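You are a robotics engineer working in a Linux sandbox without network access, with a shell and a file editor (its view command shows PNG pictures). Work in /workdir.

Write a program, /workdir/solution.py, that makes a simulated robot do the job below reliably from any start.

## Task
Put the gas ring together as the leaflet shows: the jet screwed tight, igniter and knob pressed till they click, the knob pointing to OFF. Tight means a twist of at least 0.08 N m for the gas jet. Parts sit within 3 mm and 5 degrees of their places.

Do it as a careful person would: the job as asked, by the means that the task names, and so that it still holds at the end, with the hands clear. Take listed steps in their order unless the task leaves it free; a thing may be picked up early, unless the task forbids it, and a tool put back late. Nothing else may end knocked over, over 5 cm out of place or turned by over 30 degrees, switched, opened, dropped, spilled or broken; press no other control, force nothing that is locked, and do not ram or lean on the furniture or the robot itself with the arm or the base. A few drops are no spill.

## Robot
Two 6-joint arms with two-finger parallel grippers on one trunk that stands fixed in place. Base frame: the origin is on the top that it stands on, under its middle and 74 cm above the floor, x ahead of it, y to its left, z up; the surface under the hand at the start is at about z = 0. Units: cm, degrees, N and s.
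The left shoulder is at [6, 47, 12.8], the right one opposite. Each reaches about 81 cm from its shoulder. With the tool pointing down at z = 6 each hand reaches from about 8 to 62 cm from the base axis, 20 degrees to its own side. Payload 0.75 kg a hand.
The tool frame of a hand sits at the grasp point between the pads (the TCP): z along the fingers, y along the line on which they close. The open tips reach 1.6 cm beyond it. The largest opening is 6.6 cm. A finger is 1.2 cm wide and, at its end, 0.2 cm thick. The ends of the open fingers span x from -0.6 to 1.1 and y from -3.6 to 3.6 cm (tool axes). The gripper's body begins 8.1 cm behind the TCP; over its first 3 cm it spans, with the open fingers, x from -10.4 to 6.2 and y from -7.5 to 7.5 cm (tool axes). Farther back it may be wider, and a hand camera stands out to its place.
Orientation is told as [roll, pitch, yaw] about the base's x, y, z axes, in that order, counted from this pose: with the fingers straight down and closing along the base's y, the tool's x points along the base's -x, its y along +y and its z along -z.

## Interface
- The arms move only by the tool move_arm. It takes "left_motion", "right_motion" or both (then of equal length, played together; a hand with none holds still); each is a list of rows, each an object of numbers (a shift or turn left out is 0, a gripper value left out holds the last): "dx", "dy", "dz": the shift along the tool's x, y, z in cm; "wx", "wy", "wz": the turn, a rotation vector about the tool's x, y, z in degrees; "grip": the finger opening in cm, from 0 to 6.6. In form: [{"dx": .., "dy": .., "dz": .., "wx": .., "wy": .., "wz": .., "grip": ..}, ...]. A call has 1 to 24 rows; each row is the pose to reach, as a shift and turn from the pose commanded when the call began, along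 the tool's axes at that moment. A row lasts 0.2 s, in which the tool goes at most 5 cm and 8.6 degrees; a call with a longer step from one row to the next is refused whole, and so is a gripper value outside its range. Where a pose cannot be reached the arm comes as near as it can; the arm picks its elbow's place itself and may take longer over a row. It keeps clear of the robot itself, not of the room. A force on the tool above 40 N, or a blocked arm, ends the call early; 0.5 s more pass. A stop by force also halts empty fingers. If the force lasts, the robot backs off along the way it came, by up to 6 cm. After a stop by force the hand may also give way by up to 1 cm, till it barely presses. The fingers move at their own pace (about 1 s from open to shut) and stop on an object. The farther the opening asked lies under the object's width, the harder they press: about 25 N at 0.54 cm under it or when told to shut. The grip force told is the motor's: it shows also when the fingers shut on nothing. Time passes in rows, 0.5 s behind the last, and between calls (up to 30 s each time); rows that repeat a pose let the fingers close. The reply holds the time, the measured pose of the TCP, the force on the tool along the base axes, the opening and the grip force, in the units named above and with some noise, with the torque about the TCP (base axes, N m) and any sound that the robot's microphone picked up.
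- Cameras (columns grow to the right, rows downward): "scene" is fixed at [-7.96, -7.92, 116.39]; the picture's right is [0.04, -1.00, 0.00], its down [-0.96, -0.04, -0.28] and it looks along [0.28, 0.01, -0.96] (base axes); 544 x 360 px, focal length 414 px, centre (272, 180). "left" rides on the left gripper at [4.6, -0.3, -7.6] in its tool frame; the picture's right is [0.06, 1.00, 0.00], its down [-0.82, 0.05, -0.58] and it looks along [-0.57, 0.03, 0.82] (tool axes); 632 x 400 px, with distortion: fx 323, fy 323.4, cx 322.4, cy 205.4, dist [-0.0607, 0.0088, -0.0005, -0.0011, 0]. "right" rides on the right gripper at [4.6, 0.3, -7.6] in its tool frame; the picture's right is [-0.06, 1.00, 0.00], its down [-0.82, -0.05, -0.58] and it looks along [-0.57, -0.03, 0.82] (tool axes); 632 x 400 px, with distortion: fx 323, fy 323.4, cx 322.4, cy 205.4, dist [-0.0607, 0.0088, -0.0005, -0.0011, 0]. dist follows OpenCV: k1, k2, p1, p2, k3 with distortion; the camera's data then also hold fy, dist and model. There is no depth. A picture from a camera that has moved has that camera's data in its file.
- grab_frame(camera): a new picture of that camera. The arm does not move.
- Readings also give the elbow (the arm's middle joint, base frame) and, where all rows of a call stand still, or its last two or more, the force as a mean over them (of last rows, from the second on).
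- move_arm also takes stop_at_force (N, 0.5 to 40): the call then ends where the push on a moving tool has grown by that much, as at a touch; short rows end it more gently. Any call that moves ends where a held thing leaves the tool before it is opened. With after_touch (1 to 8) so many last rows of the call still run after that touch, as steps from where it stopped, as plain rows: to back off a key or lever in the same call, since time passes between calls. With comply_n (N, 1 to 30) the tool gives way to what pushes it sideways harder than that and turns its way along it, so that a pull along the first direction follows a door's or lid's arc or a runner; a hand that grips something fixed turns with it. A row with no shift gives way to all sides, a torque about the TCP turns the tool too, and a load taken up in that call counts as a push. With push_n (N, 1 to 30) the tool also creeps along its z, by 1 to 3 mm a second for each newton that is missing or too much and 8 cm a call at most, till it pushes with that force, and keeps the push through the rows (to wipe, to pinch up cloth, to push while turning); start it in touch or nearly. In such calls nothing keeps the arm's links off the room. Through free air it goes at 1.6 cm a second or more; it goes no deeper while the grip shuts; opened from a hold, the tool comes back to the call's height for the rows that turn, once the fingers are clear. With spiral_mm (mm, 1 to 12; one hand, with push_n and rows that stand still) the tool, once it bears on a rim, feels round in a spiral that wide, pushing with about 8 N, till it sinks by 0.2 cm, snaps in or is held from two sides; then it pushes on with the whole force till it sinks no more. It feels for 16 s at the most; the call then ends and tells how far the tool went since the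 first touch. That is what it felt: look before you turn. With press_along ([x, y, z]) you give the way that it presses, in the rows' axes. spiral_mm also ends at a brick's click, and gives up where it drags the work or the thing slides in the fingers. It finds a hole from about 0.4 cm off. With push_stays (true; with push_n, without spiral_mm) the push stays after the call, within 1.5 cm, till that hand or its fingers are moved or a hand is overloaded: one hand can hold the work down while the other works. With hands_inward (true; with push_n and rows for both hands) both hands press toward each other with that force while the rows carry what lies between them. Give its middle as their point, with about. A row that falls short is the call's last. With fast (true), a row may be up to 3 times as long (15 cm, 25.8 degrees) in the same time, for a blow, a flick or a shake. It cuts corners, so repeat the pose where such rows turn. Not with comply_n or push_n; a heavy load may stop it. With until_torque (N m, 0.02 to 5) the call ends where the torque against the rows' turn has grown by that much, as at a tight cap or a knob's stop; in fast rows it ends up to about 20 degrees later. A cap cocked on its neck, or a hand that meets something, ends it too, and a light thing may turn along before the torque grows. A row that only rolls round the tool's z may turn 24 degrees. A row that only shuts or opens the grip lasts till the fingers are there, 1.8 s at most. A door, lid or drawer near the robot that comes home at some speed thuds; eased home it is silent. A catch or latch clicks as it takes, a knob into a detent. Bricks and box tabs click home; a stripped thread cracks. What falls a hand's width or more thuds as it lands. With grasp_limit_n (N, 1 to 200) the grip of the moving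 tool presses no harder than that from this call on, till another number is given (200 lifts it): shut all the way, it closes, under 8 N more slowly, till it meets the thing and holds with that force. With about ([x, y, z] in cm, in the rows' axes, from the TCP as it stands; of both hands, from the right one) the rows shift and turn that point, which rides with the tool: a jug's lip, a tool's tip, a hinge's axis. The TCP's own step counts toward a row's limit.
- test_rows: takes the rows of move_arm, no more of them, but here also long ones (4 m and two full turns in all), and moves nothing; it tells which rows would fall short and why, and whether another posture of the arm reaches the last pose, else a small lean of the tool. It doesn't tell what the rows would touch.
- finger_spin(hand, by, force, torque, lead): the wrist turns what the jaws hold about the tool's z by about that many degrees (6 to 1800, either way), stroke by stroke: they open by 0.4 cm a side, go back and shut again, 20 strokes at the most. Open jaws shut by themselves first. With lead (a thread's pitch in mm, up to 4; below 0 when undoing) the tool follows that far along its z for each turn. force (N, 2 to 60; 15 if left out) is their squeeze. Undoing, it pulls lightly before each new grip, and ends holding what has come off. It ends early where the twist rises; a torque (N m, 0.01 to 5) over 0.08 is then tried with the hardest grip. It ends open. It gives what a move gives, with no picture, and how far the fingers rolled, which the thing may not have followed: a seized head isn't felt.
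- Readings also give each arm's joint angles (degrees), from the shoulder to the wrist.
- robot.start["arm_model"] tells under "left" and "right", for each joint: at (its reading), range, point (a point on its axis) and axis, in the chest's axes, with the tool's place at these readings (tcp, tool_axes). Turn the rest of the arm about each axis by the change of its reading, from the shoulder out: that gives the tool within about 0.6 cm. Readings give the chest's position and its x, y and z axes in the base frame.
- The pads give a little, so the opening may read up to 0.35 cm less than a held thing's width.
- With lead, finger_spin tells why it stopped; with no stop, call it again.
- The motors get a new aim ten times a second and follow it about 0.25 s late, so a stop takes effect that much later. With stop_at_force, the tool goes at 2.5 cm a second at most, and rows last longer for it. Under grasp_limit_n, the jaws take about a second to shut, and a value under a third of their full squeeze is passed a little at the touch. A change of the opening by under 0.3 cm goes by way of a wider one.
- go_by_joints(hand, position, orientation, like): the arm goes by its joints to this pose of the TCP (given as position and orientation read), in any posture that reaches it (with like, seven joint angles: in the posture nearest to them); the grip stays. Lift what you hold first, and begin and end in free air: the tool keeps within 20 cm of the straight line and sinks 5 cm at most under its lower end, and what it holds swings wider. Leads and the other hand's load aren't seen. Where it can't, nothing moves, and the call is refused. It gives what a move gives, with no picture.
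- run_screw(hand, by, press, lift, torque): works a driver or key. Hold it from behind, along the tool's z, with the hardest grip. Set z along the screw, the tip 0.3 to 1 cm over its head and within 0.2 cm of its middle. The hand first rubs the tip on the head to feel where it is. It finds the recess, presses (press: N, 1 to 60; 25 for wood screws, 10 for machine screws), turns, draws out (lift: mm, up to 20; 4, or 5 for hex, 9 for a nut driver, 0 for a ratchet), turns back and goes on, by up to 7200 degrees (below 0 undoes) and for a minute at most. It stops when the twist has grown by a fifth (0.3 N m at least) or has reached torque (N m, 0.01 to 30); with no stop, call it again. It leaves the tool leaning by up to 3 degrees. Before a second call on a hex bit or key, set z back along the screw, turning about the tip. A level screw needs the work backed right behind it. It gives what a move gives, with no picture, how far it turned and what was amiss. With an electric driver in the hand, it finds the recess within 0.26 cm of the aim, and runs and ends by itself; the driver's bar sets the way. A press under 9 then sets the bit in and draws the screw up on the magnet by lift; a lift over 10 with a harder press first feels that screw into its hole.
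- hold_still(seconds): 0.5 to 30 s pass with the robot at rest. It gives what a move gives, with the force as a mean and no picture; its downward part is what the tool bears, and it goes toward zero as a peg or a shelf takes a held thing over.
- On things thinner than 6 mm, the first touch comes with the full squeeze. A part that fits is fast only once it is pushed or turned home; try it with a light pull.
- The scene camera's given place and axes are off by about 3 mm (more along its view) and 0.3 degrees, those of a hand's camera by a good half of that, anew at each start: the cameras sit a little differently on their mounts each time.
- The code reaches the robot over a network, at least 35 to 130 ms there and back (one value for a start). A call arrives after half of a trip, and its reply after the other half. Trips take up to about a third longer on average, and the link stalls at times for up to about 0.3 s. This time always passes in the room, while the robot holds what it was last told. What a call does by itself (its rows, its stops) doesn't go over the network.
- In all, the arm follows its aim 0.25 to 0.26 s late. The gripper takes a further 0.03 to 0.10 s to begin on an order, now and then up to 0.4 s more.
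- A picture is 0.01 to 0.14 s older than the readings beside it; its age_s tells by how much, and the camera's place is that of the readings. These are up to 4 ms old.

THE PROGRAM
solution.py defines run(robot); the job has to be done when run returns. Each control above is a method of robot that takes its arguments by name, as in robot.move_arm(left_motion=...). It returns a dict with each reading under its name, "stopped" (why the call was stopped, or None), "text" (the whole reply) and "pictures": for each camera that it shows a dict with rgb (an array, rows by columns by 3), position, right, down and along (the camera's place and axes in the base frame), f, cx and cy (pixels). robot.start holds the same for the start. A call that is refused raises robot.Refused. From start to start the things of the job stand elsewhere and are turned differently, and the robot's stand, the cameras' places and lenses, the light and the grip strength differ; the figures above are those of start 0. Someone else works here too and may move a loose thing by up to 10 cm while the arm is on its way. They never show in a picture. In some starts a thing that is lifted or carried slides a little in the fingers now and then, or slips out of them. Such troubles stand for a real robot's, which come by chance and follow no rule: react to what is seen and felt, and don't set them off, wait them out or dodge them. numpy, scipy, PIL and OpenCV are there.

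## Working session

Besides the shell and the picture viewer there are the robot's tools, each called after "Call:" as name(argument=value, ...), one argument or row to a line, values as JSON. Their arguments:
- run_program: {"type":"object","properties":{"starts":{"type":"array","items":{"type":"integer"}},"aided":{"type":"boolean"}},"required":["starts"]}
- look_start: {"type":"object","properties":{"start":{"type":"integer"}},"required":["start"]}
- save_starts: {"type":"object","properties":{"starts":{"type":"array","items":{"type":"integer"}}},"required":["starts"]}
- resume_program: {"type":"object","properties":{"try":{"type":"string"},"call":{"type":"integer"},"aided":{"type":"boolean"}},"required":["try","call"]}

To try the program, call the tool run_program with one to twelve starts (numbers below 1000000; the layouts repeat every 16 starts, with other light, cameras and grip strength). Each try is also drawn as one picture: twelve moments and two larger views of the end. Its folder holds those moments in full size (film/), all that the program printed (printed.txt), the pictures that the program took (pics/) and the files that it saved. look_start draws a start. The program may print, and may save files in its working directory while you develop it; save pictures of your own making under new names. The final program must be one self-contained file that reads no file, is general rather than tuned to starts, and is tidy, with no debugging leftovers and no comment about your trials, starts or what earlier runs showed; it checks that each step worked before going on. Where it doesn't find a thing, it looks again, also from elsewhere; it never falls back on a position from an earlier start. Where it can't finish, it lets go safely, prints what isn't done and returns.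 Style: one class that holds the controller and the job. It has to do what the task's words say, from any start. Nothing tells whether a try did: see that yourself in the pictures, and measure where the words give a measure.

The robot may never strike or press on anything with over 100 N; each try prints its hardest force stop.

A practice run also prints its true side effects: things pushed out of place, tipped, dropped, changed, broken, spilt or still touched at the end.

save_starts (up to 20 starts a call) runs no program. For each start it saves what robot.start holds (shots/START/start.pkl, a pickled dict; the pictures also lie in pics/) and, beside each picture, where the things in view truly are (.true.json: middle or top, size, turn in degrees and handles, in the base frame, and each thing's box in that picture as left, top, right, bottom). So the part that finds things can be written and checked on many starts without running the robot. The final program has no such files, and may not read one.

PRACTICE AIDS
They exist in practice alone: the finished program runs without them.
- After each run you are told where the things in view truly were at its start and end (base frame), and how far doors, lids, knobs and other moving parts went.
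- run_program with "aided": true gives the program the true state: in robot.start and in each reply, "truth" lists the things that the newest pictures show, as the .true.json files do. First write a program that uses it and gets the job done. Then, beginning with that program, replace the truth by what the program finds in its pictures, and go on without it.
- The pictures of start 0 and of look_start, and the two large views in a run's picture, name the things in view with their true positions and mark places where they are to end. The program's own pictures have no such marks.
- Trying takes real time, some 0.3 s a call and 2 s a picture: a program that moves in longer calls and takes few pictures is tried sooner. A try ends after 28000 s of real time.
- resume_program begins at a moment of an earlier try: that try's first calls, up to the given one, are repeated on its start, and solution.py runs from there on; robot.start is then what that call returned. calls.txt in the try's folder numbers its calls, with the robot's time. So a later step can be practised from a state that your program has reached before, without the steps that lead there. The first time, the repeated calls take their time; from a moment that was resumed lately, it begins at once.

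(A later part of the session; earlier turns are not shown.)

```bash
cd /workdir; cat src/d_vision.py src/d_world.py src/d_xfind.py
```

```text
# ---------------------------------------------------------------- matching edges


def tones(rgb):
    """Log brightness, yellowness and redness."""
    r, g, b = np.moveaxis(np.log(rgb + 6), -1, 0)
    return (r + g + b) / 3, g - b, r - g


def ramp(value, low, high):
    return np.clip((value - low) / (high - low), 0, 1)


def edge_profiles(view, uv, edges, reach):
    """Strength of a fitting edge at whole-pixel steps (-reach .. reach) along the normal of each edge point."""
    steps = np.arange(-reach - 2, reach + 3.0)
    line = uv[:, None] + edges.normals[:, None] * steps[:, None]
    across = 0.8 * edges.normals[:, None, ::-1] * [1, -1]
    rgb = (sample(view.rgb, line - across) + sample(view.rgb, line) + sample(view.rgb, line + across)) / 3
    free = sample(view.free, line) > 0.99
    strength = np.linalg.norm(rgb[:, 3:-1] - rgb[:, 1:-3], axis=2)
    light, yellow, red = (tone[:, :-4] - tone[:, 4:] for tone in tones(rgb))
    gate = np.ones_like(strength)
    for colour, change in (("black", -2.5 * light), ("brass", 3 * yellow), ("red", 3 * red)):
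        sign = ((edges.behind == colour).astype(float) - (edges.ahead == colour))[:, None]
        gate = np.where(sign != 0, ramp(sign * change, 0.1, 0.7), gate)
    level = rgb.mean((1, 2))[:, None] + 40
    return strength, gate * (free[:, :-4] & free[:, 4:]) * np.tanh(3 * strength / level)


def find_edges(view, uv, edges, reach):
    """For each edge point the offset of the best edge along its normal, and how clear that edge is (0 to 1)."""
    strength, score = edge_profiles(view, uv, edges, reach + 1)
    before, here, after = strength[:, :-2], strength[:, 1:-1], strength[:, 2:]
    steps = np.arange(-reach, reach + 1.0)
    score = score[:, 1:-1] * ((here >= before) & (here > after))
    best = np.argmax(score * np.exp(-0.7 * (steps / reach) ** 2), 1)
    rows = np.arange(len(uv))
    a, b, c = before[rows, best], here[rows, best], after[rows, best]
    return steps[best] + np.clip(0.5 * (a - c) / np.minimum(a - 2 * b + c, -1e-6), -0.5, 0.5), score[rows, best]


def trust(edges):
    """Outlines between two colours count fully, creases within one colour little."""
    return np.where(edges.behind != edges.ahead, 1.0, np.where(edges.open, 0.35, 0.15))


def fit_edges(sights, start, prior, reaches=(8, 5, 3, 2), spacing=4.0):
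    """Fits parameters to the pictures. Each sight is (view, solids, parameters -> pose in the camera, hiders);
    prior(parameters) gives further residuals in standard deviations.
    Returns the parameters, their covariance, and for each sight the share and count of its outline that is matched."""
    x = np.array(start, float)
    for reach in reaches:
        found = []
        for view, solids, place, hiders in sights:
            edges = visible_edges(solids, view, place(x), spacing, hiders)
            uv = to_pixels(view, apply(place(x), edges.points))
            offset, score = find_edges(view, uv, edges, reach)
            found.append(Record(view=view, place=place, edges=edges, score=score, aim=uv + offset[:, None] * edges.normals))

        def misses(p):
            return [np.sum((to_pixels(f.view, apply(f.place(p), f.edges.points)) - f.aim) * f.edges.normals, 1) for f in found]

        weight = np.concatenate([f.score * trust(f.edges) for f in found]) / EDGE_NOISE ** 2
        for scale in (0.5 * reach, 0.3 * reach, 0.22 * reach):
            now, extra = np.concatenate(misses(x)), prior(x)
            slope = np.array([np.r_[np.concatenate(misses(x + d)) - now, prior(x + d) - extra] for d in 1e-3 * np.eye(len(x))]).T / 1e-3
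            w = np.r_[weight * (2.0 / reach) / (1 + (now / scale) ** 2) ** 2, np.ones(len(extra))]
            information = slope.T @ (slope * w[:, None]) + 1e-6 * np.eye(len(x))
            x = x - np.linalg.solve(information, slope.T @ (w * np.r_[now, extra]))
    shares = []
    for f, miss in zip(found, misses(x)):
        outline = trust(f.edges) == 1
        matched = outline & (np.abs(miss) < 1.0) & (f.score > 0.12)
        weight = trust(f.edges)
        quality = weight @ (np.exp(-miss ** 2) * ramp(f.score, 0.05, 0.35)) / (weight.sum() + 4)
        shares.append(Record(share=matched.sum() / max(outline.sum(), 1), count=int(matched.sum()), quality=quality))
    return x, np.linalg.inv(information), shares


EDGE_NOISE = 0.8


def tone_slopes(view, blur):
    if blur not in view.slopes:
        tone = np.dstack(tones(cv2.GaussianBlur(view.rgb, (0, 0), blur))).astype(np.float32)
        clear = cv2.erode(view.free, np.ones((2 * int(1.5 * blur + 1) + 1,) * 2, np.uint8))[..., None]
        view.slopes[blur] = [cv2.Sobel(tone, cv2.CV_32F, *way, scale=blur / 3.2) * clear for way in ((1, 0), (0, 1))]
    return view.slopes[blur]


def search_shift(view, solids, in_camera, radius, step=2.0, hiders=(), spacing=7.0):
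    """Slides a thing's outline over the picture. Returns its score (0 to 1) and its pose at the best place."""
    edges = visible_edges(solids, view, in_camera, spacing, hiders)
    use = trust(edges) > 0.2
    if use.sum() < 6:
        return 0.0, in_camera
    grid = np.arange(-int(radius / step), int(radius / step) + 1) * step
    shifts = np.array([(u, v) for u in grid for v in grid if np.hypot(u, v) <= radius + 1e-6])
    where = to_pixels(view, apply(in_camera, edges.points[use]))[:, None] + shifts
    along_u, along_v = (sample(slope, where) for slope in tone_slopes(view, 0.6 * step))
    normals = edges.normals[use]
    rise = along_u * normals[:, 0, None, None] + along_v * normals[:, 1, None, None]
    response = np.sqrt(rise ** 2 @ np.array([1.0, 6.0, 6.0]))
    for colour, change in (("black", 0.6 * rise[..., 0]), ("brass", -0.8 * rise[..., 1]), ("red", -rise[..., 2])):
        sign = ((edges.behind[use] == colour).astype(float) - (edges.ahead[use] == colour))[:, None]
        response = np.where(sign != 0, np.maximum(sign * change, 0), response)
    weight = trust(edges)[use]
    scores = weight @ np.tanh(3.5 * response) / weight.sum()
    best = int(np.argmax(scores))
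    middle = np.median(where[:, len(shifts) // 2], 0)
    a, b = camera_rays(view, [middle, middle + shifts[best]])
    return float(scores[best]), pose(axes=swing(a, b)) @ in_camera


# ---------------------------------------------------------------- room and clearance

ROOMY = 1.5


def distance_to(solid, points):
    """Distance of points from a solid; below zero inside."""
    if solid.faces is not None:
        return (points @ solid.faces[0].T - solid.faces[1]).max(1)
    local = points - solid.at
    p = np.c_[np.hypot(local[:, 0], local[:, 1]), local[:, 2]][:, None] - solid.profile
    side = np.roll(solid.profile, -1, 0) - solid.profile
    along = np.clip(np.sum(p * side, 2) / np.sum(side * side, 1), 0, 1)
    distance = np.linalg.norm(p - along[..., None] * side, axis=2).min(1)
    crossed = ((p[..., 1] > 0) != (p[..., 1] > side[:, 1])) & (p[..., 0] < p[..., 1] * side[:, 0] / (side[:, 1] + 1e-12))
    return np.where(crossed.sum(1) % 2, -distance, distance)


def clearance(spheres, obstacles):
    """Least gap (ROOMY at most) between spheres (x, y, z, radius) and obstacles (solids, pose)."""
    least, reach = ROOMY, spheres[:, 3:] + ROOMY
    for solids, T in obstacles:
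        local = (spheres[:, :3] - T[:3, 3]) @ T[:3, :3]
        low, high = np.array([s.low for s in solids]), np.array([s.high for s in solids])
        near = np.flatnonzero(np.all((local + reach > low.min(0)) & (local - reach < high.max(0)), 1))
        if len(near):
            touches = np.all(((local + reach)[near, None] > low) & ((local - reach)[near, None] < high), 2)
            for number in np.flatnonzero(touches.any(0)):
                some = near[touches[:, number]]
                least = min(least, (distance_to(solids[number], local[some]) - spheres[some, 3]).min())
    return least


def moved(T, spheres):
    return np.c_[apply(T, spheres[:, :3]), spheres[:, 3]]


HAND_BODY = np.array([(x, y, -9.8, 2.7) for x in (-1.7, 1.7) for y in (-6, -3, 0, 3, 6)]
                     + [(5.3, y, -8.3, 2.0) for y in (-0.6, 0.6)] + [(-9, y, -12.2, 3.6) for y in (-1, 1)]
                     + [(-5, 0, -12.5, 2.8), (0, 0, -14, 4.0), (0, 0, -19.5, 4.3)])
FINGER = np.array([(x0 + (x1 - x0) * u, y0 + (y1 - y0) * v, z, radius)
                   for z, x0, x1, y0, y1, radius in ((1.55, -0.15, 0.85, 0.05, 0.15, 0.05), (1.0, -0.35, 0.95, 0.05, 0.4, 0.05),
                                                     (0.3, -0.6, 1.1, 0.1, 0.7, 0.05), (-0.6, -0.9, 1.25, 0.2, 1.1, 0.1),
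                                                     (-1.7, -1.3, 1.45, 0.3, 1.6, 0.2), (-2.9, -1.7, 1.7, 0.5, 2.1, 0.3),
                                                     (-4.2, -2.2, 2.3, 0.7, 2.5, 0.5), (-5.6, -2.6, 2.7, 1.0, 2.3, 0.9))
                   for u in (0, 0.5, 1) for v in (0, 1)])


def finger_spheres(width):
    one = FINGER + (0, width / 2, 0, 0)
    return np.vstack([one, one * (1, -1, 1, 1)])


def arm_spheres(hand, q, carried):
    """Spheres that fill the arm and its hand; carried are further ones that ride on the tool."""
    upper, fore, _, _, tool = arm_frames(hand, q)
    links = [(*apply(upper, (x, 0, z)), 4.6) for x, z in ((0, 12), (0, 18), (0, 24), (0, 29.5), (6, 30))]
    links += [(*apply(fore, (0, 0, z)), 4.3) for z in (6, 12, 18, 24)]
    return np.vstack([links, moved(tool, np.vstack([HAND_BODY, carried]))])


def blank(view, mask, spheres):
    """Clears the mask where the picture shows these spheres."""
    spheres = moved(inverse(view.T), spheres)
    for pixel, (x, y, depth, radius) in zip(to_pixels(view, spheres[:, :3]), spheres):
        if depth > radius:
            size = view.lens[0, 0] * (radius + 0.5) * np.linalg.norm((x, y, depth)) / depth ** 2
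            cv2.circle(mask, tuple(map(int, pixel)), int(size), 0, -1)


def joint_strain(q):
    """How awkward a posture is: 0 for an easy one, infinite for one that the arm cannot hold."""
    if q is None:
        return np.inf
    room = np.minimum(q - JOINT_LOW, JOINT_HIGH - q)
    if room.min() < 3 or q[2] < 26 or q[4] < 14 or abs(q[3]) > 110:
        return np.inf
    return float(np.sum(ramp(12 - room, 0, 9) ** 2) + 2 * ramp(50 - q[2], 0, 24) ** 2 + ramp(40 - q[4], 0, 26) ** 2
                 + 0.3 * (q[3] / 60) ** 2 + 0.15 * (q[5] / 120) ** 2)


TABLE = [block("wood", upright(rectangle(-60, 140, -140, 140), -30, 0))]
BOARD_TOP = 1.0
BOARD_HALF = np.array([15.0, 12.5])
BOARD = [prism("blue", rectangle(-BOARD_HALF[0], BOARD_HALF[0], -BOARD_HALF[1], BOARD_HALF[1]), 0, BOARD_TOP)]
HOLDER = [lathe("blue", [(0.35, BOARD_TOP), (1.05, BOARD_TOP), (1.05, 2.0), (0.35, 2.0)], (-9.3, 0))]
LEAFLET = [block("paper", [(x, y, z) for x, z in ((-9.65, 0), (9.65, 0), (0, 26.5)) for y in (-25, 25)])]
LEAFLET_ON_BASE = pose((24.2, 0, 0))
WALL = [block("wall", upright(rectangle(-100, 150, 0, 40), 0, 120))]
MAST = [lathe("robot", [(0, 0), (6, 0), (6, 12), (5, 16), (5, 70), (0, 70)])]
PEDESTALS = [lathe("robot", [(0, 0), (10.5, 0), (10.5, 7), (6.5, 12), (5.5, 17), (0, 17)], shoulder(hand)[:2]) for hand in HANDS]
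KEEP_OUT = [lathe("robot", [(0, -2), (11.5, -2), (11.5, 9.4), (0, 9.4)], shoulder(hand)[:2]) for hand in HANDS]


def own_room(hand, q, width):
    """How far the hand is from the space round the pedestals into which the robot will not move it."""
    half = np.array([(0.3, width / 2, 1.2, 0.1), (2.0, width / 2 + 1.9, -4.8, 0.4), (-1.6, width / 2 + 1.6, -4.6, 0.7), (-0.4, 1.5, -12.8, 5.1)])
    return clearance(moved(forward(hand, q), np.vstack([half, half * (1, -1, 1, 1)])), [(KEEP_OUT, np.eye(4))])


# ---------------------------------------------------------------- spotting things on the table

GRID = 0.25
PLAN = np.stack(np.meshgrid(np.arange(0, 68, GRID), np.arange(-72, 82, GRID), indexing="ij"), -1)


def from_above(view, mask, z):
    """The picture laid onto the level z of PLAN, and where that holds."""
    points = np.dstack([PLAN, np.full(PLAN.shape[:2], z)])
    pixels, ray = project(view, points), points - view.T[:3, 3]
    distance = np.linalg.norm(ray, axis=2)
    rgb = cv2.GaussianBlur(view.rgb, (0, 0), float(np.clip(0.08 * view.lens[0, 0] / abs(ray[0, 0, 2]), 0.5, 3)))
    return sample(rgb, pixels), (sample(mask, pixels) > 0.99) & (distance < 56) & (ray[..., 2] < -0.45 * distance)


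def likeness(view, rgb, colour):
    """A measure that is greater on things of that colour than on the table or on a board."""
    light, yellow, red = np.array(tones(rgb)) - view.grey[:, None, None]
    return {"black": -2.5 * light, "brass": 5 * (yellow - 0.7 * red), "white": 2.5 * light - 4 * np.hypot(yellow, red),
            "steel": 0.6 * light - 6 * np.hypot(yellow, red), "blue": -4 * (yellow + red)}[colour]


def blueness(views, z):
    """The level z of PLAN, from 1 on a board to -1 on wood; 0 where it is grey or no picture shows it."""
    total, count = np.zeros((2, *PLAN.shape[:2]), np.float32)
    for view in views:
        rgb, valid = from_above(view, view.table, z)
        total += valid * np.clip(likeness(view, rgb, "blue"), -1, 1)
        count += valid
    return total / np.maximum(count, 1)


def spot_boards(blue):
    """Poses of the board-sized blue rectangles."""
    blue, boards, middle = blue.copy(), [], np.array(blue.shape[::-1]) / 2
    while True:
        found = []
        for turn in range(-90, 90, 2):
            warp = cv2.getRotationMatrix2D(middle, -turn, 1)
            warp[:, 2] += 350 - middle
            mean = cv2.blur(cv2.warpAffine(blue, warp, (700, 700)), tuple(int(size) for size in 2 * BOARD_HALF[::-1] / GRID))
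            _, score, _, pixel = cv2.minMaxLoc(mean)
            found.append((score, *(PLAN[0, 0] + GRID * (cv2.invertAffineTransform(warp) @ (*pixel, 1))[::-1]), turn))
        score, *place = max(found)
        if score < 0.25:
            return boards
        boards.append(on_table(place))
        blue[np.all(np.abs((PLAN - place[:2]) @ boards[-1][:2, :2]) < BOARD_HALF + 1, 2)] = -1


def wood_ends(blue):
    """The y at which the table ends on the left, as far as the pictures show it."""
    far = blue[PLAN[:, 0, 0] > 20][:, PLAN[0, :, 1] > 50]
    evidence = np.sum(far < -0.6, 0) - 2 * np.sum((np.abs(far) < 0.4) & (far != 0), 0)
    return 50 + GRID * float(np.argmax(np.cumsum(evidence)))


def contrast_peaks(measure, valid, pairs, count=3):
    """Places on PLAN where the measure is greater at the first than at the second point of the pairs, as (score, x, y)."""
    rows, columns = (np.flatnonzero(valid.any(axis)) for axis in (1, 0))
    if not len(rows):
        return []
    box = slice(rows[0], rows[-1] + 1), slice(columns[0], columns[-1] + 1)
    steps = np.round(np.asarray(pairs) / GRID).astype(int)
    margin, (height, width) = np.abs(steps).max(), valid[box].shape
    padded = np.pad(np.where(valid, measure, np.nan)[box].astype(np.float32), margin, constant_values=np.nan)
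    total, seen = np.zeros((2, height, width), np.float32)
    for pair in steps + margin:
        inner, outer = (padded[i:i + height, j:j + width] for i, j in pair)
        step = np.tanh(inner - outer)
        total += np.nan_to_num(step)
        seen += ~np.isnan(step)
    score = cv2.GaussianBlur(total / np.maximum(seen, 0.75 * len(pairs)), (0, 0), 0.8)
    i, j = np.nonzero((score > 0.3) & (score == cv2.dilate(score, np.ones((9, 9), np.uint8))))
    return sorted(zip(score[i, j], *PLAN[box][i, j].T), reverse=True)[:count]


def ring_pairs(inner, outer, count=12):
    return [(inner * way, outer * way) for way in (rotation(a * EZ)[:2, 0] for a in np.arange(count) * 360 / count)]


def frame_pairs(turn):
    return [(apply(turned(EZ, turn + quarter), [(FOOT, y, 0), (FOOT + out, y, 0)])[:, :2])
            for quarter in (0, 90, 180, 270) for y, out in ((-6, -1.3), (-3, 1.3), (3, -1.3), (6, 1.3))]


# How each part shows from above: its colour, the height of what shows, and for each turn pairs of points on and beside it.
SIGNS = {"gas jet": ("brass", 0.8, {0: ring_pairs(0.4, 1.7)}),
         "drip bowl": ("black", 1.2, {0: ring_pairs(6.3, 8.8, 16)}),
         "igniter": ("white", 1.2, {0: ring_pairs(0.1, 1.3)}),
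         "burner body": ("steel", 2.4, {0: ring_pairs(1.8, 4.4)}),
         "flame crown": ("brass", 0.9, {0: ring_pairs(2.7, 4.1) + ring_pairs(2.7, 1.2, 6)}),
         "burner cover": ("black", 1.0, {0: ring_pairs(2.1, 4.1)}),
         "pan support": ("black", 2.2, {turn: frame_pairs(turn) for turn in range(0, 90, 5)}),
         "control knob": ("black", 0.8, {0: ring_pairs(1.1, 3.0)})}


def spot_part(name, view, mask, level=BOARD_TOP / 2):
    """Places where the part may lie on that level, the likeliest first."""
    colour, height, patterns = SIGNS[name]
    rgb, valid = from_above(view, mask, level + height)
    measure, spots = likeness(view, rgb, colour), []
    for score, x, y, turn in sorted(((*peak, turn) for turn, pairs in patterns.items()
                                     for peak in contrast_peaks(measure, valid, pairs)), reverse=True):
        if all(np.hypot(*(spot.point[:2] - (x, y))) > 1.5 for spot in spots):
            spots.append(Record(score=float(score), point=np.array([x, y, level + height]), turn=turn, view=view))
    return spots[:3]


def relief(things, point, reach):
    """A function that gives the height of these things under points up to reach from point."""
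    steps, eye = np.linspace(-reach, reach, 100), np.array([point[0], point[1], 1e3])
    rays = unit(np.stack([*np.meshgrid(steps, steps, indexing="ij"), np.full((100, 100), -1e3)], -1).reshape(-1, 3))
    near = [(solids, T) for solids, T in things if clearance(np.array([(*point[:2], 2, 1.5 * reach + 4)]), [(solids, T)]) < 0]
    heights = (1e3 + rays[:, 2] * first_hit(near, eye, rays)).reshape(100, 100)
    return lambda points: heights[tuple(np.clip((points[:, :2] - eye[:2]) * 49.5 / reach + 50, 0, 99).astype(int).T)]


def resting(name, axes, point, ground):
    """The pose in which a part with these axes comes to rest over point. Where its middle overhangs an edge, it leans."""
    part = PARTS[name]

    def dropped(lean):
        T = pose((*point[:2], 0), rotation(lean) @ axes) @ pose(-part.middle)
        points = apply(T, part.skin)
        rise = ground(points) - points[:, 2]
        return rise.max(), shifted(T, rise.max() * EZ), points[rise > rise.max() - 0.1].mean(0)

    overhang = np.cross(EZ, point - dropped(0 * EZ)[2])
    leans = range(0, 29 if np.linalg.norm(overhang) > 0.25 * part.radius and np.ptp(ground(apply(dropped(0 * EZ)[1], part.skin))) > 0.2 else 1)
    return min((dropped(lean * unit(overhang)) for lean in leans), key=lambda option: option[0])[1]


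def rests_about(name, axes, point, ground):
    """The different ways in which a part with these axes can rest near point."""
    poses = []
    for shift in ((0, 0, 0), (0.7, 0, 0), (-0.7, 0, 0), (0, 0.7, 0), (0, -0.7, 0)):
        T = resting(name, axes, point + shift, ground)
        if all(np.linalg.norm(difference(T, other)[2:] / (0.3, 6, 6, 6)) > 1 for other in poses):
            poses.append(T)
    return poses


def marked_turns(name, T, view):
    """The two turns about the part's axis at which its mark stands out most."""
    turns = np.arange(0, 360, 4.0)
    bright, dark = (np.array([sample(view.rgb, project(view, apply(T @ turned(EZ, turn), points))).mean() for turn in turns])
                    for points in MARKS[name])
    contrast = cv2.GaussianBlur(np.tile(np.log((bright + 20) / (dark + 20)), 3), (0, 0), 1.0)[len(turns):-len(turns), 0]
    first = turns[np.argmax(contrast)]
    return first, turns[np.argmax(contrast - 9 * (np.abs(wrap(turns - first)) < 40))]


def tilt_of(T):
    return angle_between(T[:3, 2], EZ)
```

```bash
cd /workdir; cat src/e_ctrl.py src/f_plan.py
```

```text
class Trouble(Exception):
    """A step did not work out."""


class GasRingFitter:
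    """Drives both arms and puts the gas ring together."""

    def __init__(self, robot):
        self.robot = robot
        self.reply = robot.start
        self.offsets = {hand: np.zeros(6) for hand in HANDS}
        self.mount = dict(CAMERA_MOUNT)
        self.command = {hand: self.read_pose(hand) for hand in HANDS}
        self.command_known = dict.fromkeys(HANDS, False)
        self.pushed = {hand: np.zeros(6) for hand in HANDS}
        self.masks = {}
        self.lenses = {}
        self.heard = ""
        self.busy = None
        self.chance = np.random.default_rng(0)
        self.base = None
        self.wall = shoulder("left")[1] + 11
        self.boards = []
        self.places = {}
        self.load = dict.fromkeys(HANDS)
        self.fitted = []
        self.missed = []

    # ------------------------------------------------------------ readings

    def read_pose(self, hand):
        return pose(self.reply[hand + "_position"], tool_axes(self.reply[hand + "_orientation"]))

    def motor_angles(self, hand, read=None):
        q = joints_for(hand, self.read_pose(hand) if read is None else read)
        return np.delete(self.reply[hand + "_joint angles"], 2) if q is None else q

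    def joints(self, hand):
        """The true joint angles: the motors' readings and their calibrated offsets."""
        return self.motor_angles(hand) + self.offsets[hand]

    def tool(self, hand):
        return forward(hand, self.joints(hand))

    def width(self, hand):
        return float(self.reply[hand + "_width"])

    def force(self, hand):
        return np.array(self.reply[hand + "_contact_force"], float)

    def note(self, reply):
        self.reply = reply
        self.heard += " ".join(line for line in reply["text"].lower().splitlines() if "sound" in line or "heard" in line)
        return reply

    # ------------------------------------------------------------ moving

    def play(self, hand, commands, grip=None, **options):
        """Sends commanded poses as rows. True if the arm went through all of them."""
        start, rows = self.command[hand], []
        for T in commands:
            local = inverse(start) @ T
            rows.append(dict(zip(("dx", "dy", "dz", "wx", "wy", "wz"), map(float, np.r_[local[:3, 3], rotation_vector(local)]))))
            if grip is not None:
                rows[-1]["grip"] = float(grip)
        reply = self.note(self.robot.move_arm(**{hand + "_motion": rows}, **options))
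        through = not reply["stopped"] and "out of reach" not in reply["text"]
        if through and not {"push_n", "comply_n"} & set(options):
            self.command[hand] = commands[-1]
        else:
            self.lose_command(hand)
        return through

    def lose_command(self, hand):
        self.command[hand] = self.read_pose(hand)
        self.command_known[hand] = False
        self.pushed[hand] = np.zeros(6)

    def relax(self, hand):
        """Sets the command to where it just bears the arm, so that the hand stays where it is and presses on nothing."""
        q = self.motor_angles(hand)
        T = forward(hand, q - friction_band(hand, q)[0])
        self.pushed[hand] = np.zeros(6)
        if self.command_known[hand] and np.linalg.norm(difference(T, self.command[hand]) / (4, 4, 4, 7, 7, 7)) < 1 and self.play(hand, [T]):
            return
        angles = Rotation.from_matrix(T[:3, :3] @ TOOL_DOWN).as_euler("xyz", degrees=True)
        self.note(self.robot.go_by_joints(hand=hand, position=T[:3, 3].tolist(), orientation=angles.tolist(),
                                          like=list(self.reply[hand + "_joint angles"])))
        self.command[hand], self.command_known[hand] = T, True

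    def lead_for(self, hand, q, way):
        """How far each joint trails its command while it moves that way."""
        sag, half = friction_band(hand, q)
        return sag - 0.85 * way * half

    def follow(self, hand, path, grip=None, step=3.5, **options):
        """Runs through true joint angles, with the commands led so that sag and friction cancel."""
        here = self.motor_angles(hand)
        commanded = joints_for(hand, self.command[hand])
        trail = np.zeros(6) if commanded is None else here - commanded
        aims, previous, way = [], here, self.pushed[hand].copy()
        sag = friction_band(hand, here)[0]
        for q in path:
            q = q - self.offsets[hand]
            reach = difference(forward(hand, q), forward(hand, previous))
            count = int(np.ceil(max(np.linalg.norm(reach[:3]) / step, np.abs(q - previous).max() / 7.5,
                                    np.linalg.norm(reach[3:]) / 7.5, 1e-6)))
            moves = np.abs(q - previous) > 0.03
            again = moves & (np.sign(q - previous) == way)
            way = np.where(moves, np.sign(q - previous), way)
            for between in np.linspace(previous, q, count + 1)[1:]:
                now = friction_band(hand, between)[0]
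                trail, sag = trail + now - sag, now
                lead = self.lead_for(hand, between, way)
                loaded = again & (way * (trail - lead) < 0) & (np.abs(q - here).max() < 2)
                trail = np.where(moves & ~loaded, lead, trail)
                aims.append(forward(hand, between - trail))
            previous = q
        commands = [self.command[hand]]
        for aim in aims:
            gap = difference(aim, commands[-1])
            count = int(np.ceil(max(np.linalg.norm(gap[:3]) / 4.8, np.linalg.norm(gap[3:]) / 8.3, 1e-6)))
            commands += [nudged(commands[-1], gap * (i + 1) / count) for i in range(count)]
        for first in range(1, len(commands), 24):
            if not self.play(hand, commands[first:first + 24], grip, **options):
                return False
        self.pushed[hand] = way
        return True

    def line(self, hand, goal, start=None, spacing=1.0):
        """Joint angles along the straight line to a tool pose, or None where the arm cannot follow it."""
        start = self.tool(hand) if start is None else start
        gap = difference(goal, start)
        count = int(np.ceil(max(np.linalg.norm(gap[:3]) / spacing, np.linalg.norm(gap[3:]) / 5, 1e-6)))
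        path = [joints_for(hand, nudged(start, gap * (i + 1) / count)) for i in range(count)]
        return None if any(q is None for q in path) else path

    def glide(self, hand, goal, spacing=1.0, **options):
        path = self.line(hand, goal, spacing=spacing)
        if path is None:
            raise Trouble("the %s arm does not reach" % hand)
        return self.follow(hand, path, **options)

    def creep(self, hand, step):
        """A small step of some joints. A joint that turns back may fall short, but does not overshoot."""
        q, commanded = self.motor_angles(hand), joints_for(hand, self.command[hand])
        if commanded is None:
            raise Trouble("the %s arm is at the end of its reach" % hand)
        way = np.sign(step) * (np.abs(step) > 0.02)
        sag, half = friction_band(hand, q)
        onward, afresh = commanded + step * np.abs(way), q + step - sag + 0.65 * way * half
        self.pushed[hand] = np.where(way == 0, self.pushed[hand], way)
        aim = np.where(way * (afresh - onward) > 0, afresh, onward)
        count = int(np.ceil(max(np.abs(aim - commanded).max() / 1.5, 1)))
        return self.play(hand, [forward(hand, between) for between in np.linspace(commanded, aim, count + 1)[1:]])

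    def steer(self, hand, goal, point, within=0.03, slack=0.15, tries=8):
        """Brings a point of the tool to where it lies with the tool at goal, within slack in height.
        The wrist has least friction, so it makes the sideways corrections; the shoulder alone sets the height."""
        for _ in range(tries):
            q = self.joints(hand)
            miss = difference(goal @ pose(point), forward(hand, q) @ pose(point))
            if np.linalg.norm(miss[:2]) < within and abs(miss[2]) < slack and abs(miss[5]) < 0.4:
                return True
            joints, axes = ([1, 3, 4, 5], [0, 1, 2, 5]) if abs(miss[2]) > 0.7 * slack else ([3, 4, 5], [0, 1, 5])
            step = np.zeros(6)
            step[joints] = np.linalg.lstsq(jacobian(hand, q, point)[np.ix_(axes, joints)], miss[axes], rcond=1e-2)[0]
            if not self.creep(hand, step):
                raise Trouble("the %s hand met something" % hand)
        return np.linalg.norm(apply(goal, point)[:2] - apply(self.tool(hand), point)[:2]) < 3 * within

    def sink(self, hand, depth):
        """Lowers the hand a little by the shoulder alone, so that it cannot stray sideways."""
        step = np.zeros(6)
        step[1] = -depth / jacobian(hand, self.joints(hand))[2, 1]
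        return self.creep(hand, step)

    def push(self, hand, depth, step=0.3, **options):
        """Moves the command straight down (up, if depth is below zero)."""
        count = int(np.ceil(abs(depth) / step))
        return self.play(hand, [shifted(self.command[hand], -depth * (i + 1) / count * EZ) for i in range(count)], **options)

    def set_grip(self, hand, opening, **options):
        self.play(hand, [self.command[hand]], opening, **options)
        return self.width(hand)

    # ------------------------------------------------------------ looking

    def grab(self, camera):
        return make_view(self.robot.grab_frame(camera=camera)["pictures"][camera])

    def look(self, hand):
        """A picture of that hand's camera, at its calibrated place, with the fingers masked."""
        view = self.grab(hand)
        view.hand, view.width, view.postures = hand, self.width(hand), {each: self.joints(each) for each in HANDS}
        view.angles = self.motor_angles(hand, view.T @ inverse(CAMERA_MOUNT[hand]))
        return self.place_view(view)

    def place_view(self, view):
        view.tool = forward(view.hand, view.angles + self.offsets[view.hand])
        view.T = view.tool @ self.mount[view.hand]
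        key = (view.hand, round(view.width, 1))
        if key not in self.masks:
            height, width = view.free.shape
            rays = camera_rays(view, np.mgrid[0:height:2, 0:width:2][::-1].reshape(2, -1).T + 0.5)
            mount = self.mount[view.hand]
            clear = cast(finger_solids(key[1], True), mount[:3, 3], rays @ mount[:3, :3].T)[1] < 0
            clear = cv2.resize(clear.reshape((height + 1) // 2, -1).astype(np.float32), (width, height), interpolation=cv2.INTER_NEAREST)
            self.masks[key] = cv2.erode(clear, np.ones((3, 3), np.uint8))
        view.free, view.slopes = self.masks[key], {}
        view.grey = np.array(tones(4 * view.rgb[view.free < 0.5].mean(0)))
        if view.width > WIDE - 0.2:
            inner = cv2.erode(view.free, np.ones((31, 31), np.uint8), borderValue=0)
            self.lenses[view.hand] = Record(lens=view.lens, dist=view.dist, free=inner)
        return view

    # ------------------------------------------------------------ calibration

    def calibrate_mount(self, hand, views):
        """Where the camera sits on the hand, from the edges of the fingers."""
        sights = [(Record(**{**vars(view), "free": np.ones_like(view.free)}), finger_solids(view.width),
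                   lambda x: inverse(nudged(CAMERA_MOUNT[hand], x)), ()) for view in views]
        step, _, _ = fit_edges(sights, np.zeros(6), lambda x: x / [0.12, 0.12, 0.12, 0.17, 0.17, 0.17], (20, 12, 6, 3, 2), 5)
        self.mount[hand] = nudged(CAMERA_MOUNT[hand], step)
        self.masks = {}

    def see_base(self, view):
        """The base's pose in the camera, with its covariance, or None."""
        seen = max((search_shift(view, BASE, turned(EZ, roll) @ inverse(view.T) @ self.base, 60, 4, (), 10) for roll in (-6, -3, 0, 3, 6)),
                   key=lambda found: found[0])[1]
        step, covariance, (match,) = fit_edges([(view, BASE, lambda x: pose(x[:3], rotation(x[3:])) @ seen, ())],
                                               np.zeros(6), lambda x: x / (1, 1, 1, 3, 3, 3), (12, 8, 5, 3, 2, 2))
        if match.share < 0.6 or match.count < 60:
            return None
        return Record(hand=view.hand, angles=view.angles, seen=pose(step[:3], rotation(step[3:])) @ seen, covariance=covariance)

    def solve_offsets(self, sightings):
        """The joint offsets of both arms and the base's place that explain all sightings of the base best."""
        slack = np.diag(np.square([0.04, 0.04, 0.04, 0.12, 0.12, 0.12]))
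        scales = [np.linalg.inv(np.linalg.cholesky(s.covariance + slack)) for s in sightings]
        start = np.r_[np.zeros(12), self.base[:2, 3], heading(self.base[:2, 0])]
        spread = np.r_[np.tile([1.0, 0.5, 1.0, 2.5, 2.0, 3.5], 2), 1.0, 1.0, 1.0]

        def misses(x):
            out = [(x - start) / spread]
            for s, scale in zip(sightings, scales):
                camera = forward(s.hand, s.angles + (x[:6] if s.hand == "left" else x[6:12])) @ self.mount[s.hand]
                off = inverse(camera) @ on_table(x[12:]) @ inverse(s.seen)
                out.append(scale @ np.r_[off[:3, 3], rotation_vector(off)])
            return np.concatenate(out)

        x = least_squares(misses, start, loss="soft_l1", f_scale=2.0).x
        self.offsets, self.base = {"left": x[:6], "right": x[6:12]}, on_table(x[12:])

    # ------------------------------------------------------------ planning

    def furniture(self):
        """What stands on the table for good: the robot's own posts, the base, and the leaflet behind it."""
        posts = [(MAST + PEDESTALS, np.eye(4))]
        return posts if self.base is None else posts + [(LEAFLET, self.base @ LEAFLET_ON_BASE), (BASE, self.base)]

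    def parts(self, without=None):
        return [(PARTS[name].solids, T) for name, T in self.places.items() if name != without]

    def surfaces(self, without=None):
        """What a part can lie on."""
        boards = [(BOARD + HOLDER if T[1, 3] > self.base[1, 3] else BOARD, T) for T in self.boards]
        return [(TABLE, np.eye(4))] + ([] if self.base is None else [(BASE, self.base)]) + boards + self.parts(without)

    def obstacles(self, without=None):
        return self.surfaces(without) + [(WALL, pose((0, self.wall, 0)))] + self.furniture()[:2]

    def carried(self, hand, width=None):
        """Spheres for the fingers and for what they hold."""
        spheres, load = finger_spheres(self.width(hand) if width is None else width), self.load[hand]
        return np.vstack([spheres, moved(load.in_tool, PARTS[load.name].spheres)]) if load else spheres

    def gap(self, hand, postures, carried, obstacles, mind_other_arm=False):
        spheres = np.vstack([arm_spheres(hand, q, carried) for q in postures])
        least = clearance(spheres, obstacles)
        if mind_other_arm:
            other = OTHER[hand]
            theirs = arm_spheres(other, self.joints(other), finger_spheres(self.width(other))[::6])
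            least = min(least, (cdist(spheres[:, :3], theirs[:, :3]) - spheres[:, 3:] - theirs[:, 3]).min() - 1.5)
        return least

    def route(self, hand, goal, width=None):
        """Joint angles to pass on the way to the posture goal, or None."""
        start, carried, obstacles = self.joints(hand), self.carried(hand, width), self.obstacles()
        ends = [self.gap(hand, [q], carried, obstacles, True) for q in (start, goal)]

        def free(a, b):
            count = int(np.abs((b - a) * (1.1, 1.1, 0.8, 0.4, 0.4, 0.2)).max() / 1.2) + 2
            wanted = min([1.2] + [end - 0.15 for end, q in zip(ends, (start, goal)) if q is a or q is b])
            postures = np.linspace(a, b, count)
            return all(self.gap(hand, postures[first::4], carried, obstacles, True) > wanted for first in (2, 0, 1, 3) if first < count)

        def raised(q, height, inward=0.0):
            T = forward(hand, q)
            outward = unit((T[:3, 3] - shoulder(hand)) * (1, 1, 0))
            for lean in range(0, 41, 5):
                turn = (lean if q[2] < 90 else -lean) * np.cross(outward, EZ)
                lifted = joints_for(hand, nudged(T, np.r_[height * EZ - inward * outward, turn]))
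                if joint_strain(lifted) < 2:
                    return lifted
            return q

        options = [[]]
        for up, down in ((3, 3), (7, 3), (3, 7), (7, 7), (12, 12)):
            first, last = raised(start, up), raised(goal, down)
            options += [[first, last], [first, raised((first + last) / 2, 2, 8), last]]
        chance = np.random.default_rng(1)
        for _ in range(80):
            first, last = (raised(q, chance.uniform(1, 12), chance.uniform(-2, 6)) for q in (start, goal))
            between = [first + (last - first) * share + chance.normal(0, (6, 0, 0, 0, 8, 25))
                       for share in np.sort(chance.uniform(0.1, 0.9, chance.integers(1, 3)))]
            options.append([first, *(raised(q, chance.uniform(0, 10), chance.uniform(-6, 18)) for q in between), last])
        for via in options:
            stops = [start, *via, goal]
            if all(joint_strain(q) < np.inf for q in via) and all(free(a, b) for a, b in zip(stops, stops[1:])):
                return stops[1:]
        return None

    def travel(self, hand, goal, grip=None):
        """Takes the tool through free air to the pose goal."""
        q, self.busy = joints_for(hand, goal), hand
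        self.park(OTHER[hand])
        if not self.command_known[hand]:
            self.relax(hand)
        path = None if q is None else self.route(hand, q, grip)
        if path is None:
            raise Trouble("no free way for the %s arm" % hand)
        if not self.follow(hand, path, grip):
            raise Trouble("the %s arm was stopped on its way" % hand)

    def park(self, hand, place=PARKED):
        """Takes the arm aside. True if it had to move."""
        goal = pose(np.multiply(place, (1, SIDE[hand], 1)), TOOL_DOWN)
        if np.linalg.norm(self.tool(hand)[:3, 3] - goal[:3, 3]) < 3:
            return False
        if not self.command_known[hand]:
            self.relax(hand)
        path = self.route(hand, joints_for(hand, goal))
        return path is not None and self.follow(hand, path)

    def stroke_cost(self, hand, T, rise, width, obstacles):
        """What it costs to come down by rise to the tool pose T with that opening; infinite where that cannot be done."""
        postures = [joints_for(hand, shifted(T, share * rise)) for share in (0, 0.3, 1)]
        strain = max(joint_strain(q) for q in postures)
        if strain == np.inf:
            return strain
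        body = min(self.gap(hand, postures, np.zeros((0, 4)), obstacles), *(own_room(hand, q - self.offsets[hand], width) for q in postures))
        if body < 0.25:
            return np.inf
        fingers = clearance(np.vstack([moved(shifted(T, share * rise), finger_spheres(width)) for share in (0, 0.15, 0.3, 0.6)]), obstacles)
        return strain + 1.2 * ramp(0.8 - fingers, 0, 0.8) ** 2 + 2 * ramp(1.2 - body, 0, 1) ** 2 if fingers > -0.1 else np.inf

    @staticmethod
    def way_up(T):
        """The steepest way along which open fingers at T slide off what lies between them."""
        return unit(EZ - T[2, 1] * T[:3, 1])

    def plan_move(self, name, start, goals, holds=None, limit=14.0, first=False):
        """The best (or the first) hand, grasp and goal to take a part from the pose start to one of the poses goals, or None."""
        part, obstacles, options = PARTS[name], self.obstacles(name), []
        upright_goal = tilt_of(goals[0]) < 5
        for number, grip in enumerate(holds or part.holds):
            tools = start @ grip.tools
            for index in np.flatnonzero((tools[:, 2, 2] < -0.45) & (np.abs(tools[:, 2, 1]) < 0.45)):
                T, (yaw, tilt) = tools[index], grip.angles[index]
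                for hand in HANDS:
                    cost = grip.cost + (max(np.degrees(np.arccos(min(-T[2, 2], 1))), abs(tilt) * upright_goal) / 25) ** 2 + 8 * T[2, 1] ** 2
                    cost += sum(1.5 for other, way in self.missed if other == hand and abs(way @ T[:3, 1]) > 0.85)
                    if cost < limit and np.linalg.norm(T[:3, 3] - shoulder(hand)) < 80:
                        options.append(Record(cost=cost, strain=joint_strain(joints_for(hand, T)), hand=hand, hold=grip, tilt=tilt,
                                              tool=grip.tools[index], kind=(hand, number, tilt, 0 if part.round else yaw)))
        best, endings = None, {}
        for option in sorted(options, key=lambda option: option.cost + option.strain):
            if option.cost + option.strain >= limit or first and best:
                break
            if endings.get(option.kind, True):
                T = start @ option.tool
                option.cost += self.stroke_cost(option.hand, T, HOVER * self.way_up(T), option.hold.opening, obstacles)
                if option.cost < limit and option.kind not in endings:
                    endings[option.kind] = self.plan_ending(option.hand, name, option.tool, option.hold, goals)
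                ending = endings.get(option.kind)
                if ending and option.cost + ending.cost < limit:
                    best, limit = option, option.cost + ending.cost
                    best.cost, best.goal = limit, ending.goal
        return best

    def plan_ending(self, hand, name, tool, grip, goals):
        """The best goal and turn to set down a part that is held with the tool at that pose in its frame, or None."""
        part, obstacles, best = PARTS[name], self.obstacles(name), None
        options = [(goal, goal @ turned(EZ, turn)) for goal in goals for turn in part.turns]
        options = [(joint_strain(joints_for(hand, T @ tool)), goal, T) for goal, T in options
                   if (T @ tool)[2, 2] < -0.3 and abs((T @ tool)[2, 1]) < 0.3]
        for strain, goal, T in sorted(options, key=lambda option: option[0]):
            if strain >= (best.cost if best else np.inf):
                break
            cost = self.stroke_cost(hand, T @ tool, (part.entry + 2.5) * EZ, min(grip.width + 1.0, WIDE), obstacles)
            if cost < (best.cost if best else np.inf):
                best = Record(cost=cost, goal=goal, pose=T)
        return best

    def spare_places(self, name):
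        """Level, free spots for a part on the base's deck and on the table, the nearest to the knob's spindle first."""
        part, others = PARTS[name], self.parts(name) + self.furniture()[:2]
        points = [apply(self.base, (-12.2, y, 0)) for y in (4.7, -4.7) if part.radius < 3.5]
        points += sorted(self.table_cells()[::3], key=lambda point: np.linalg.norm(point - apply(self.base, (SPINDLE_X, 0, 0))))
        ring = part.skin[:, :2] * (1 + 0.5 / part.radius) @ np.eye(2, 3)
        for point in points:
            heights = relief(self.surfaces(name), point, 1.45 * part.radius + 1)(point + ring)
            T = pose((point[0], point[1], heights.max()), self.base[:3, :3])
            if np.ptp(heights) < 0.6 * (heights.min() > 5) + 0.1 and clearance(moved(T, part.spheres), others) > 1.4:
                yield shifted(T, -np.ptp(heights) * EZ)

    def plan_detour(self, name, start, seat):
        """A move to a spare place from which the part can go on. A part that cannot be set upright at once is set down
        askew, so that it tips upright, or else on its side, turned another way."""
        part, spots = PARTS[name], list(itertools.islice(self.spare_places(name), 40))
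        spots = [spot for n, spot in enumerate(spots) if all(np.linalg.norm(spot[:3, 3] - other[:3, 3]) > 5 for other in spots[:n:2])]
        for tilt in DETOURS.get(name, (0,)) if tilt_of(start) > 45 else (0,):
            best, turns = None, [turned(EZ, turn) @ turned(EY, tilt) for turn in (range(0, 360, 30) if tilt or not part.round else (0,))]
            for spot in spots[:8]:
                goals = [spot @ shifted(T, -apply(T, part.skin)[:, 2].min() * EZ - apply(T, part.middle) * (1, 1, 0)) for T in turns]
                if tilt > 45 or not part.round:
                    goals = [goal for goal in goals if self.plan_move(name, goal, [seat], limit=7.5 if tilt else 4.5, first=True)]
                elif not self.plan_move(name, spot, [seat], limit=4.5, first=True):
                    continue
                best = goals and self.plan_move(name, start, goals, limit=best.cost - 0.5 if best else 9.0) or best
                if best and best.cost < 4:
                    break
            if best:
                return best
        return None
```

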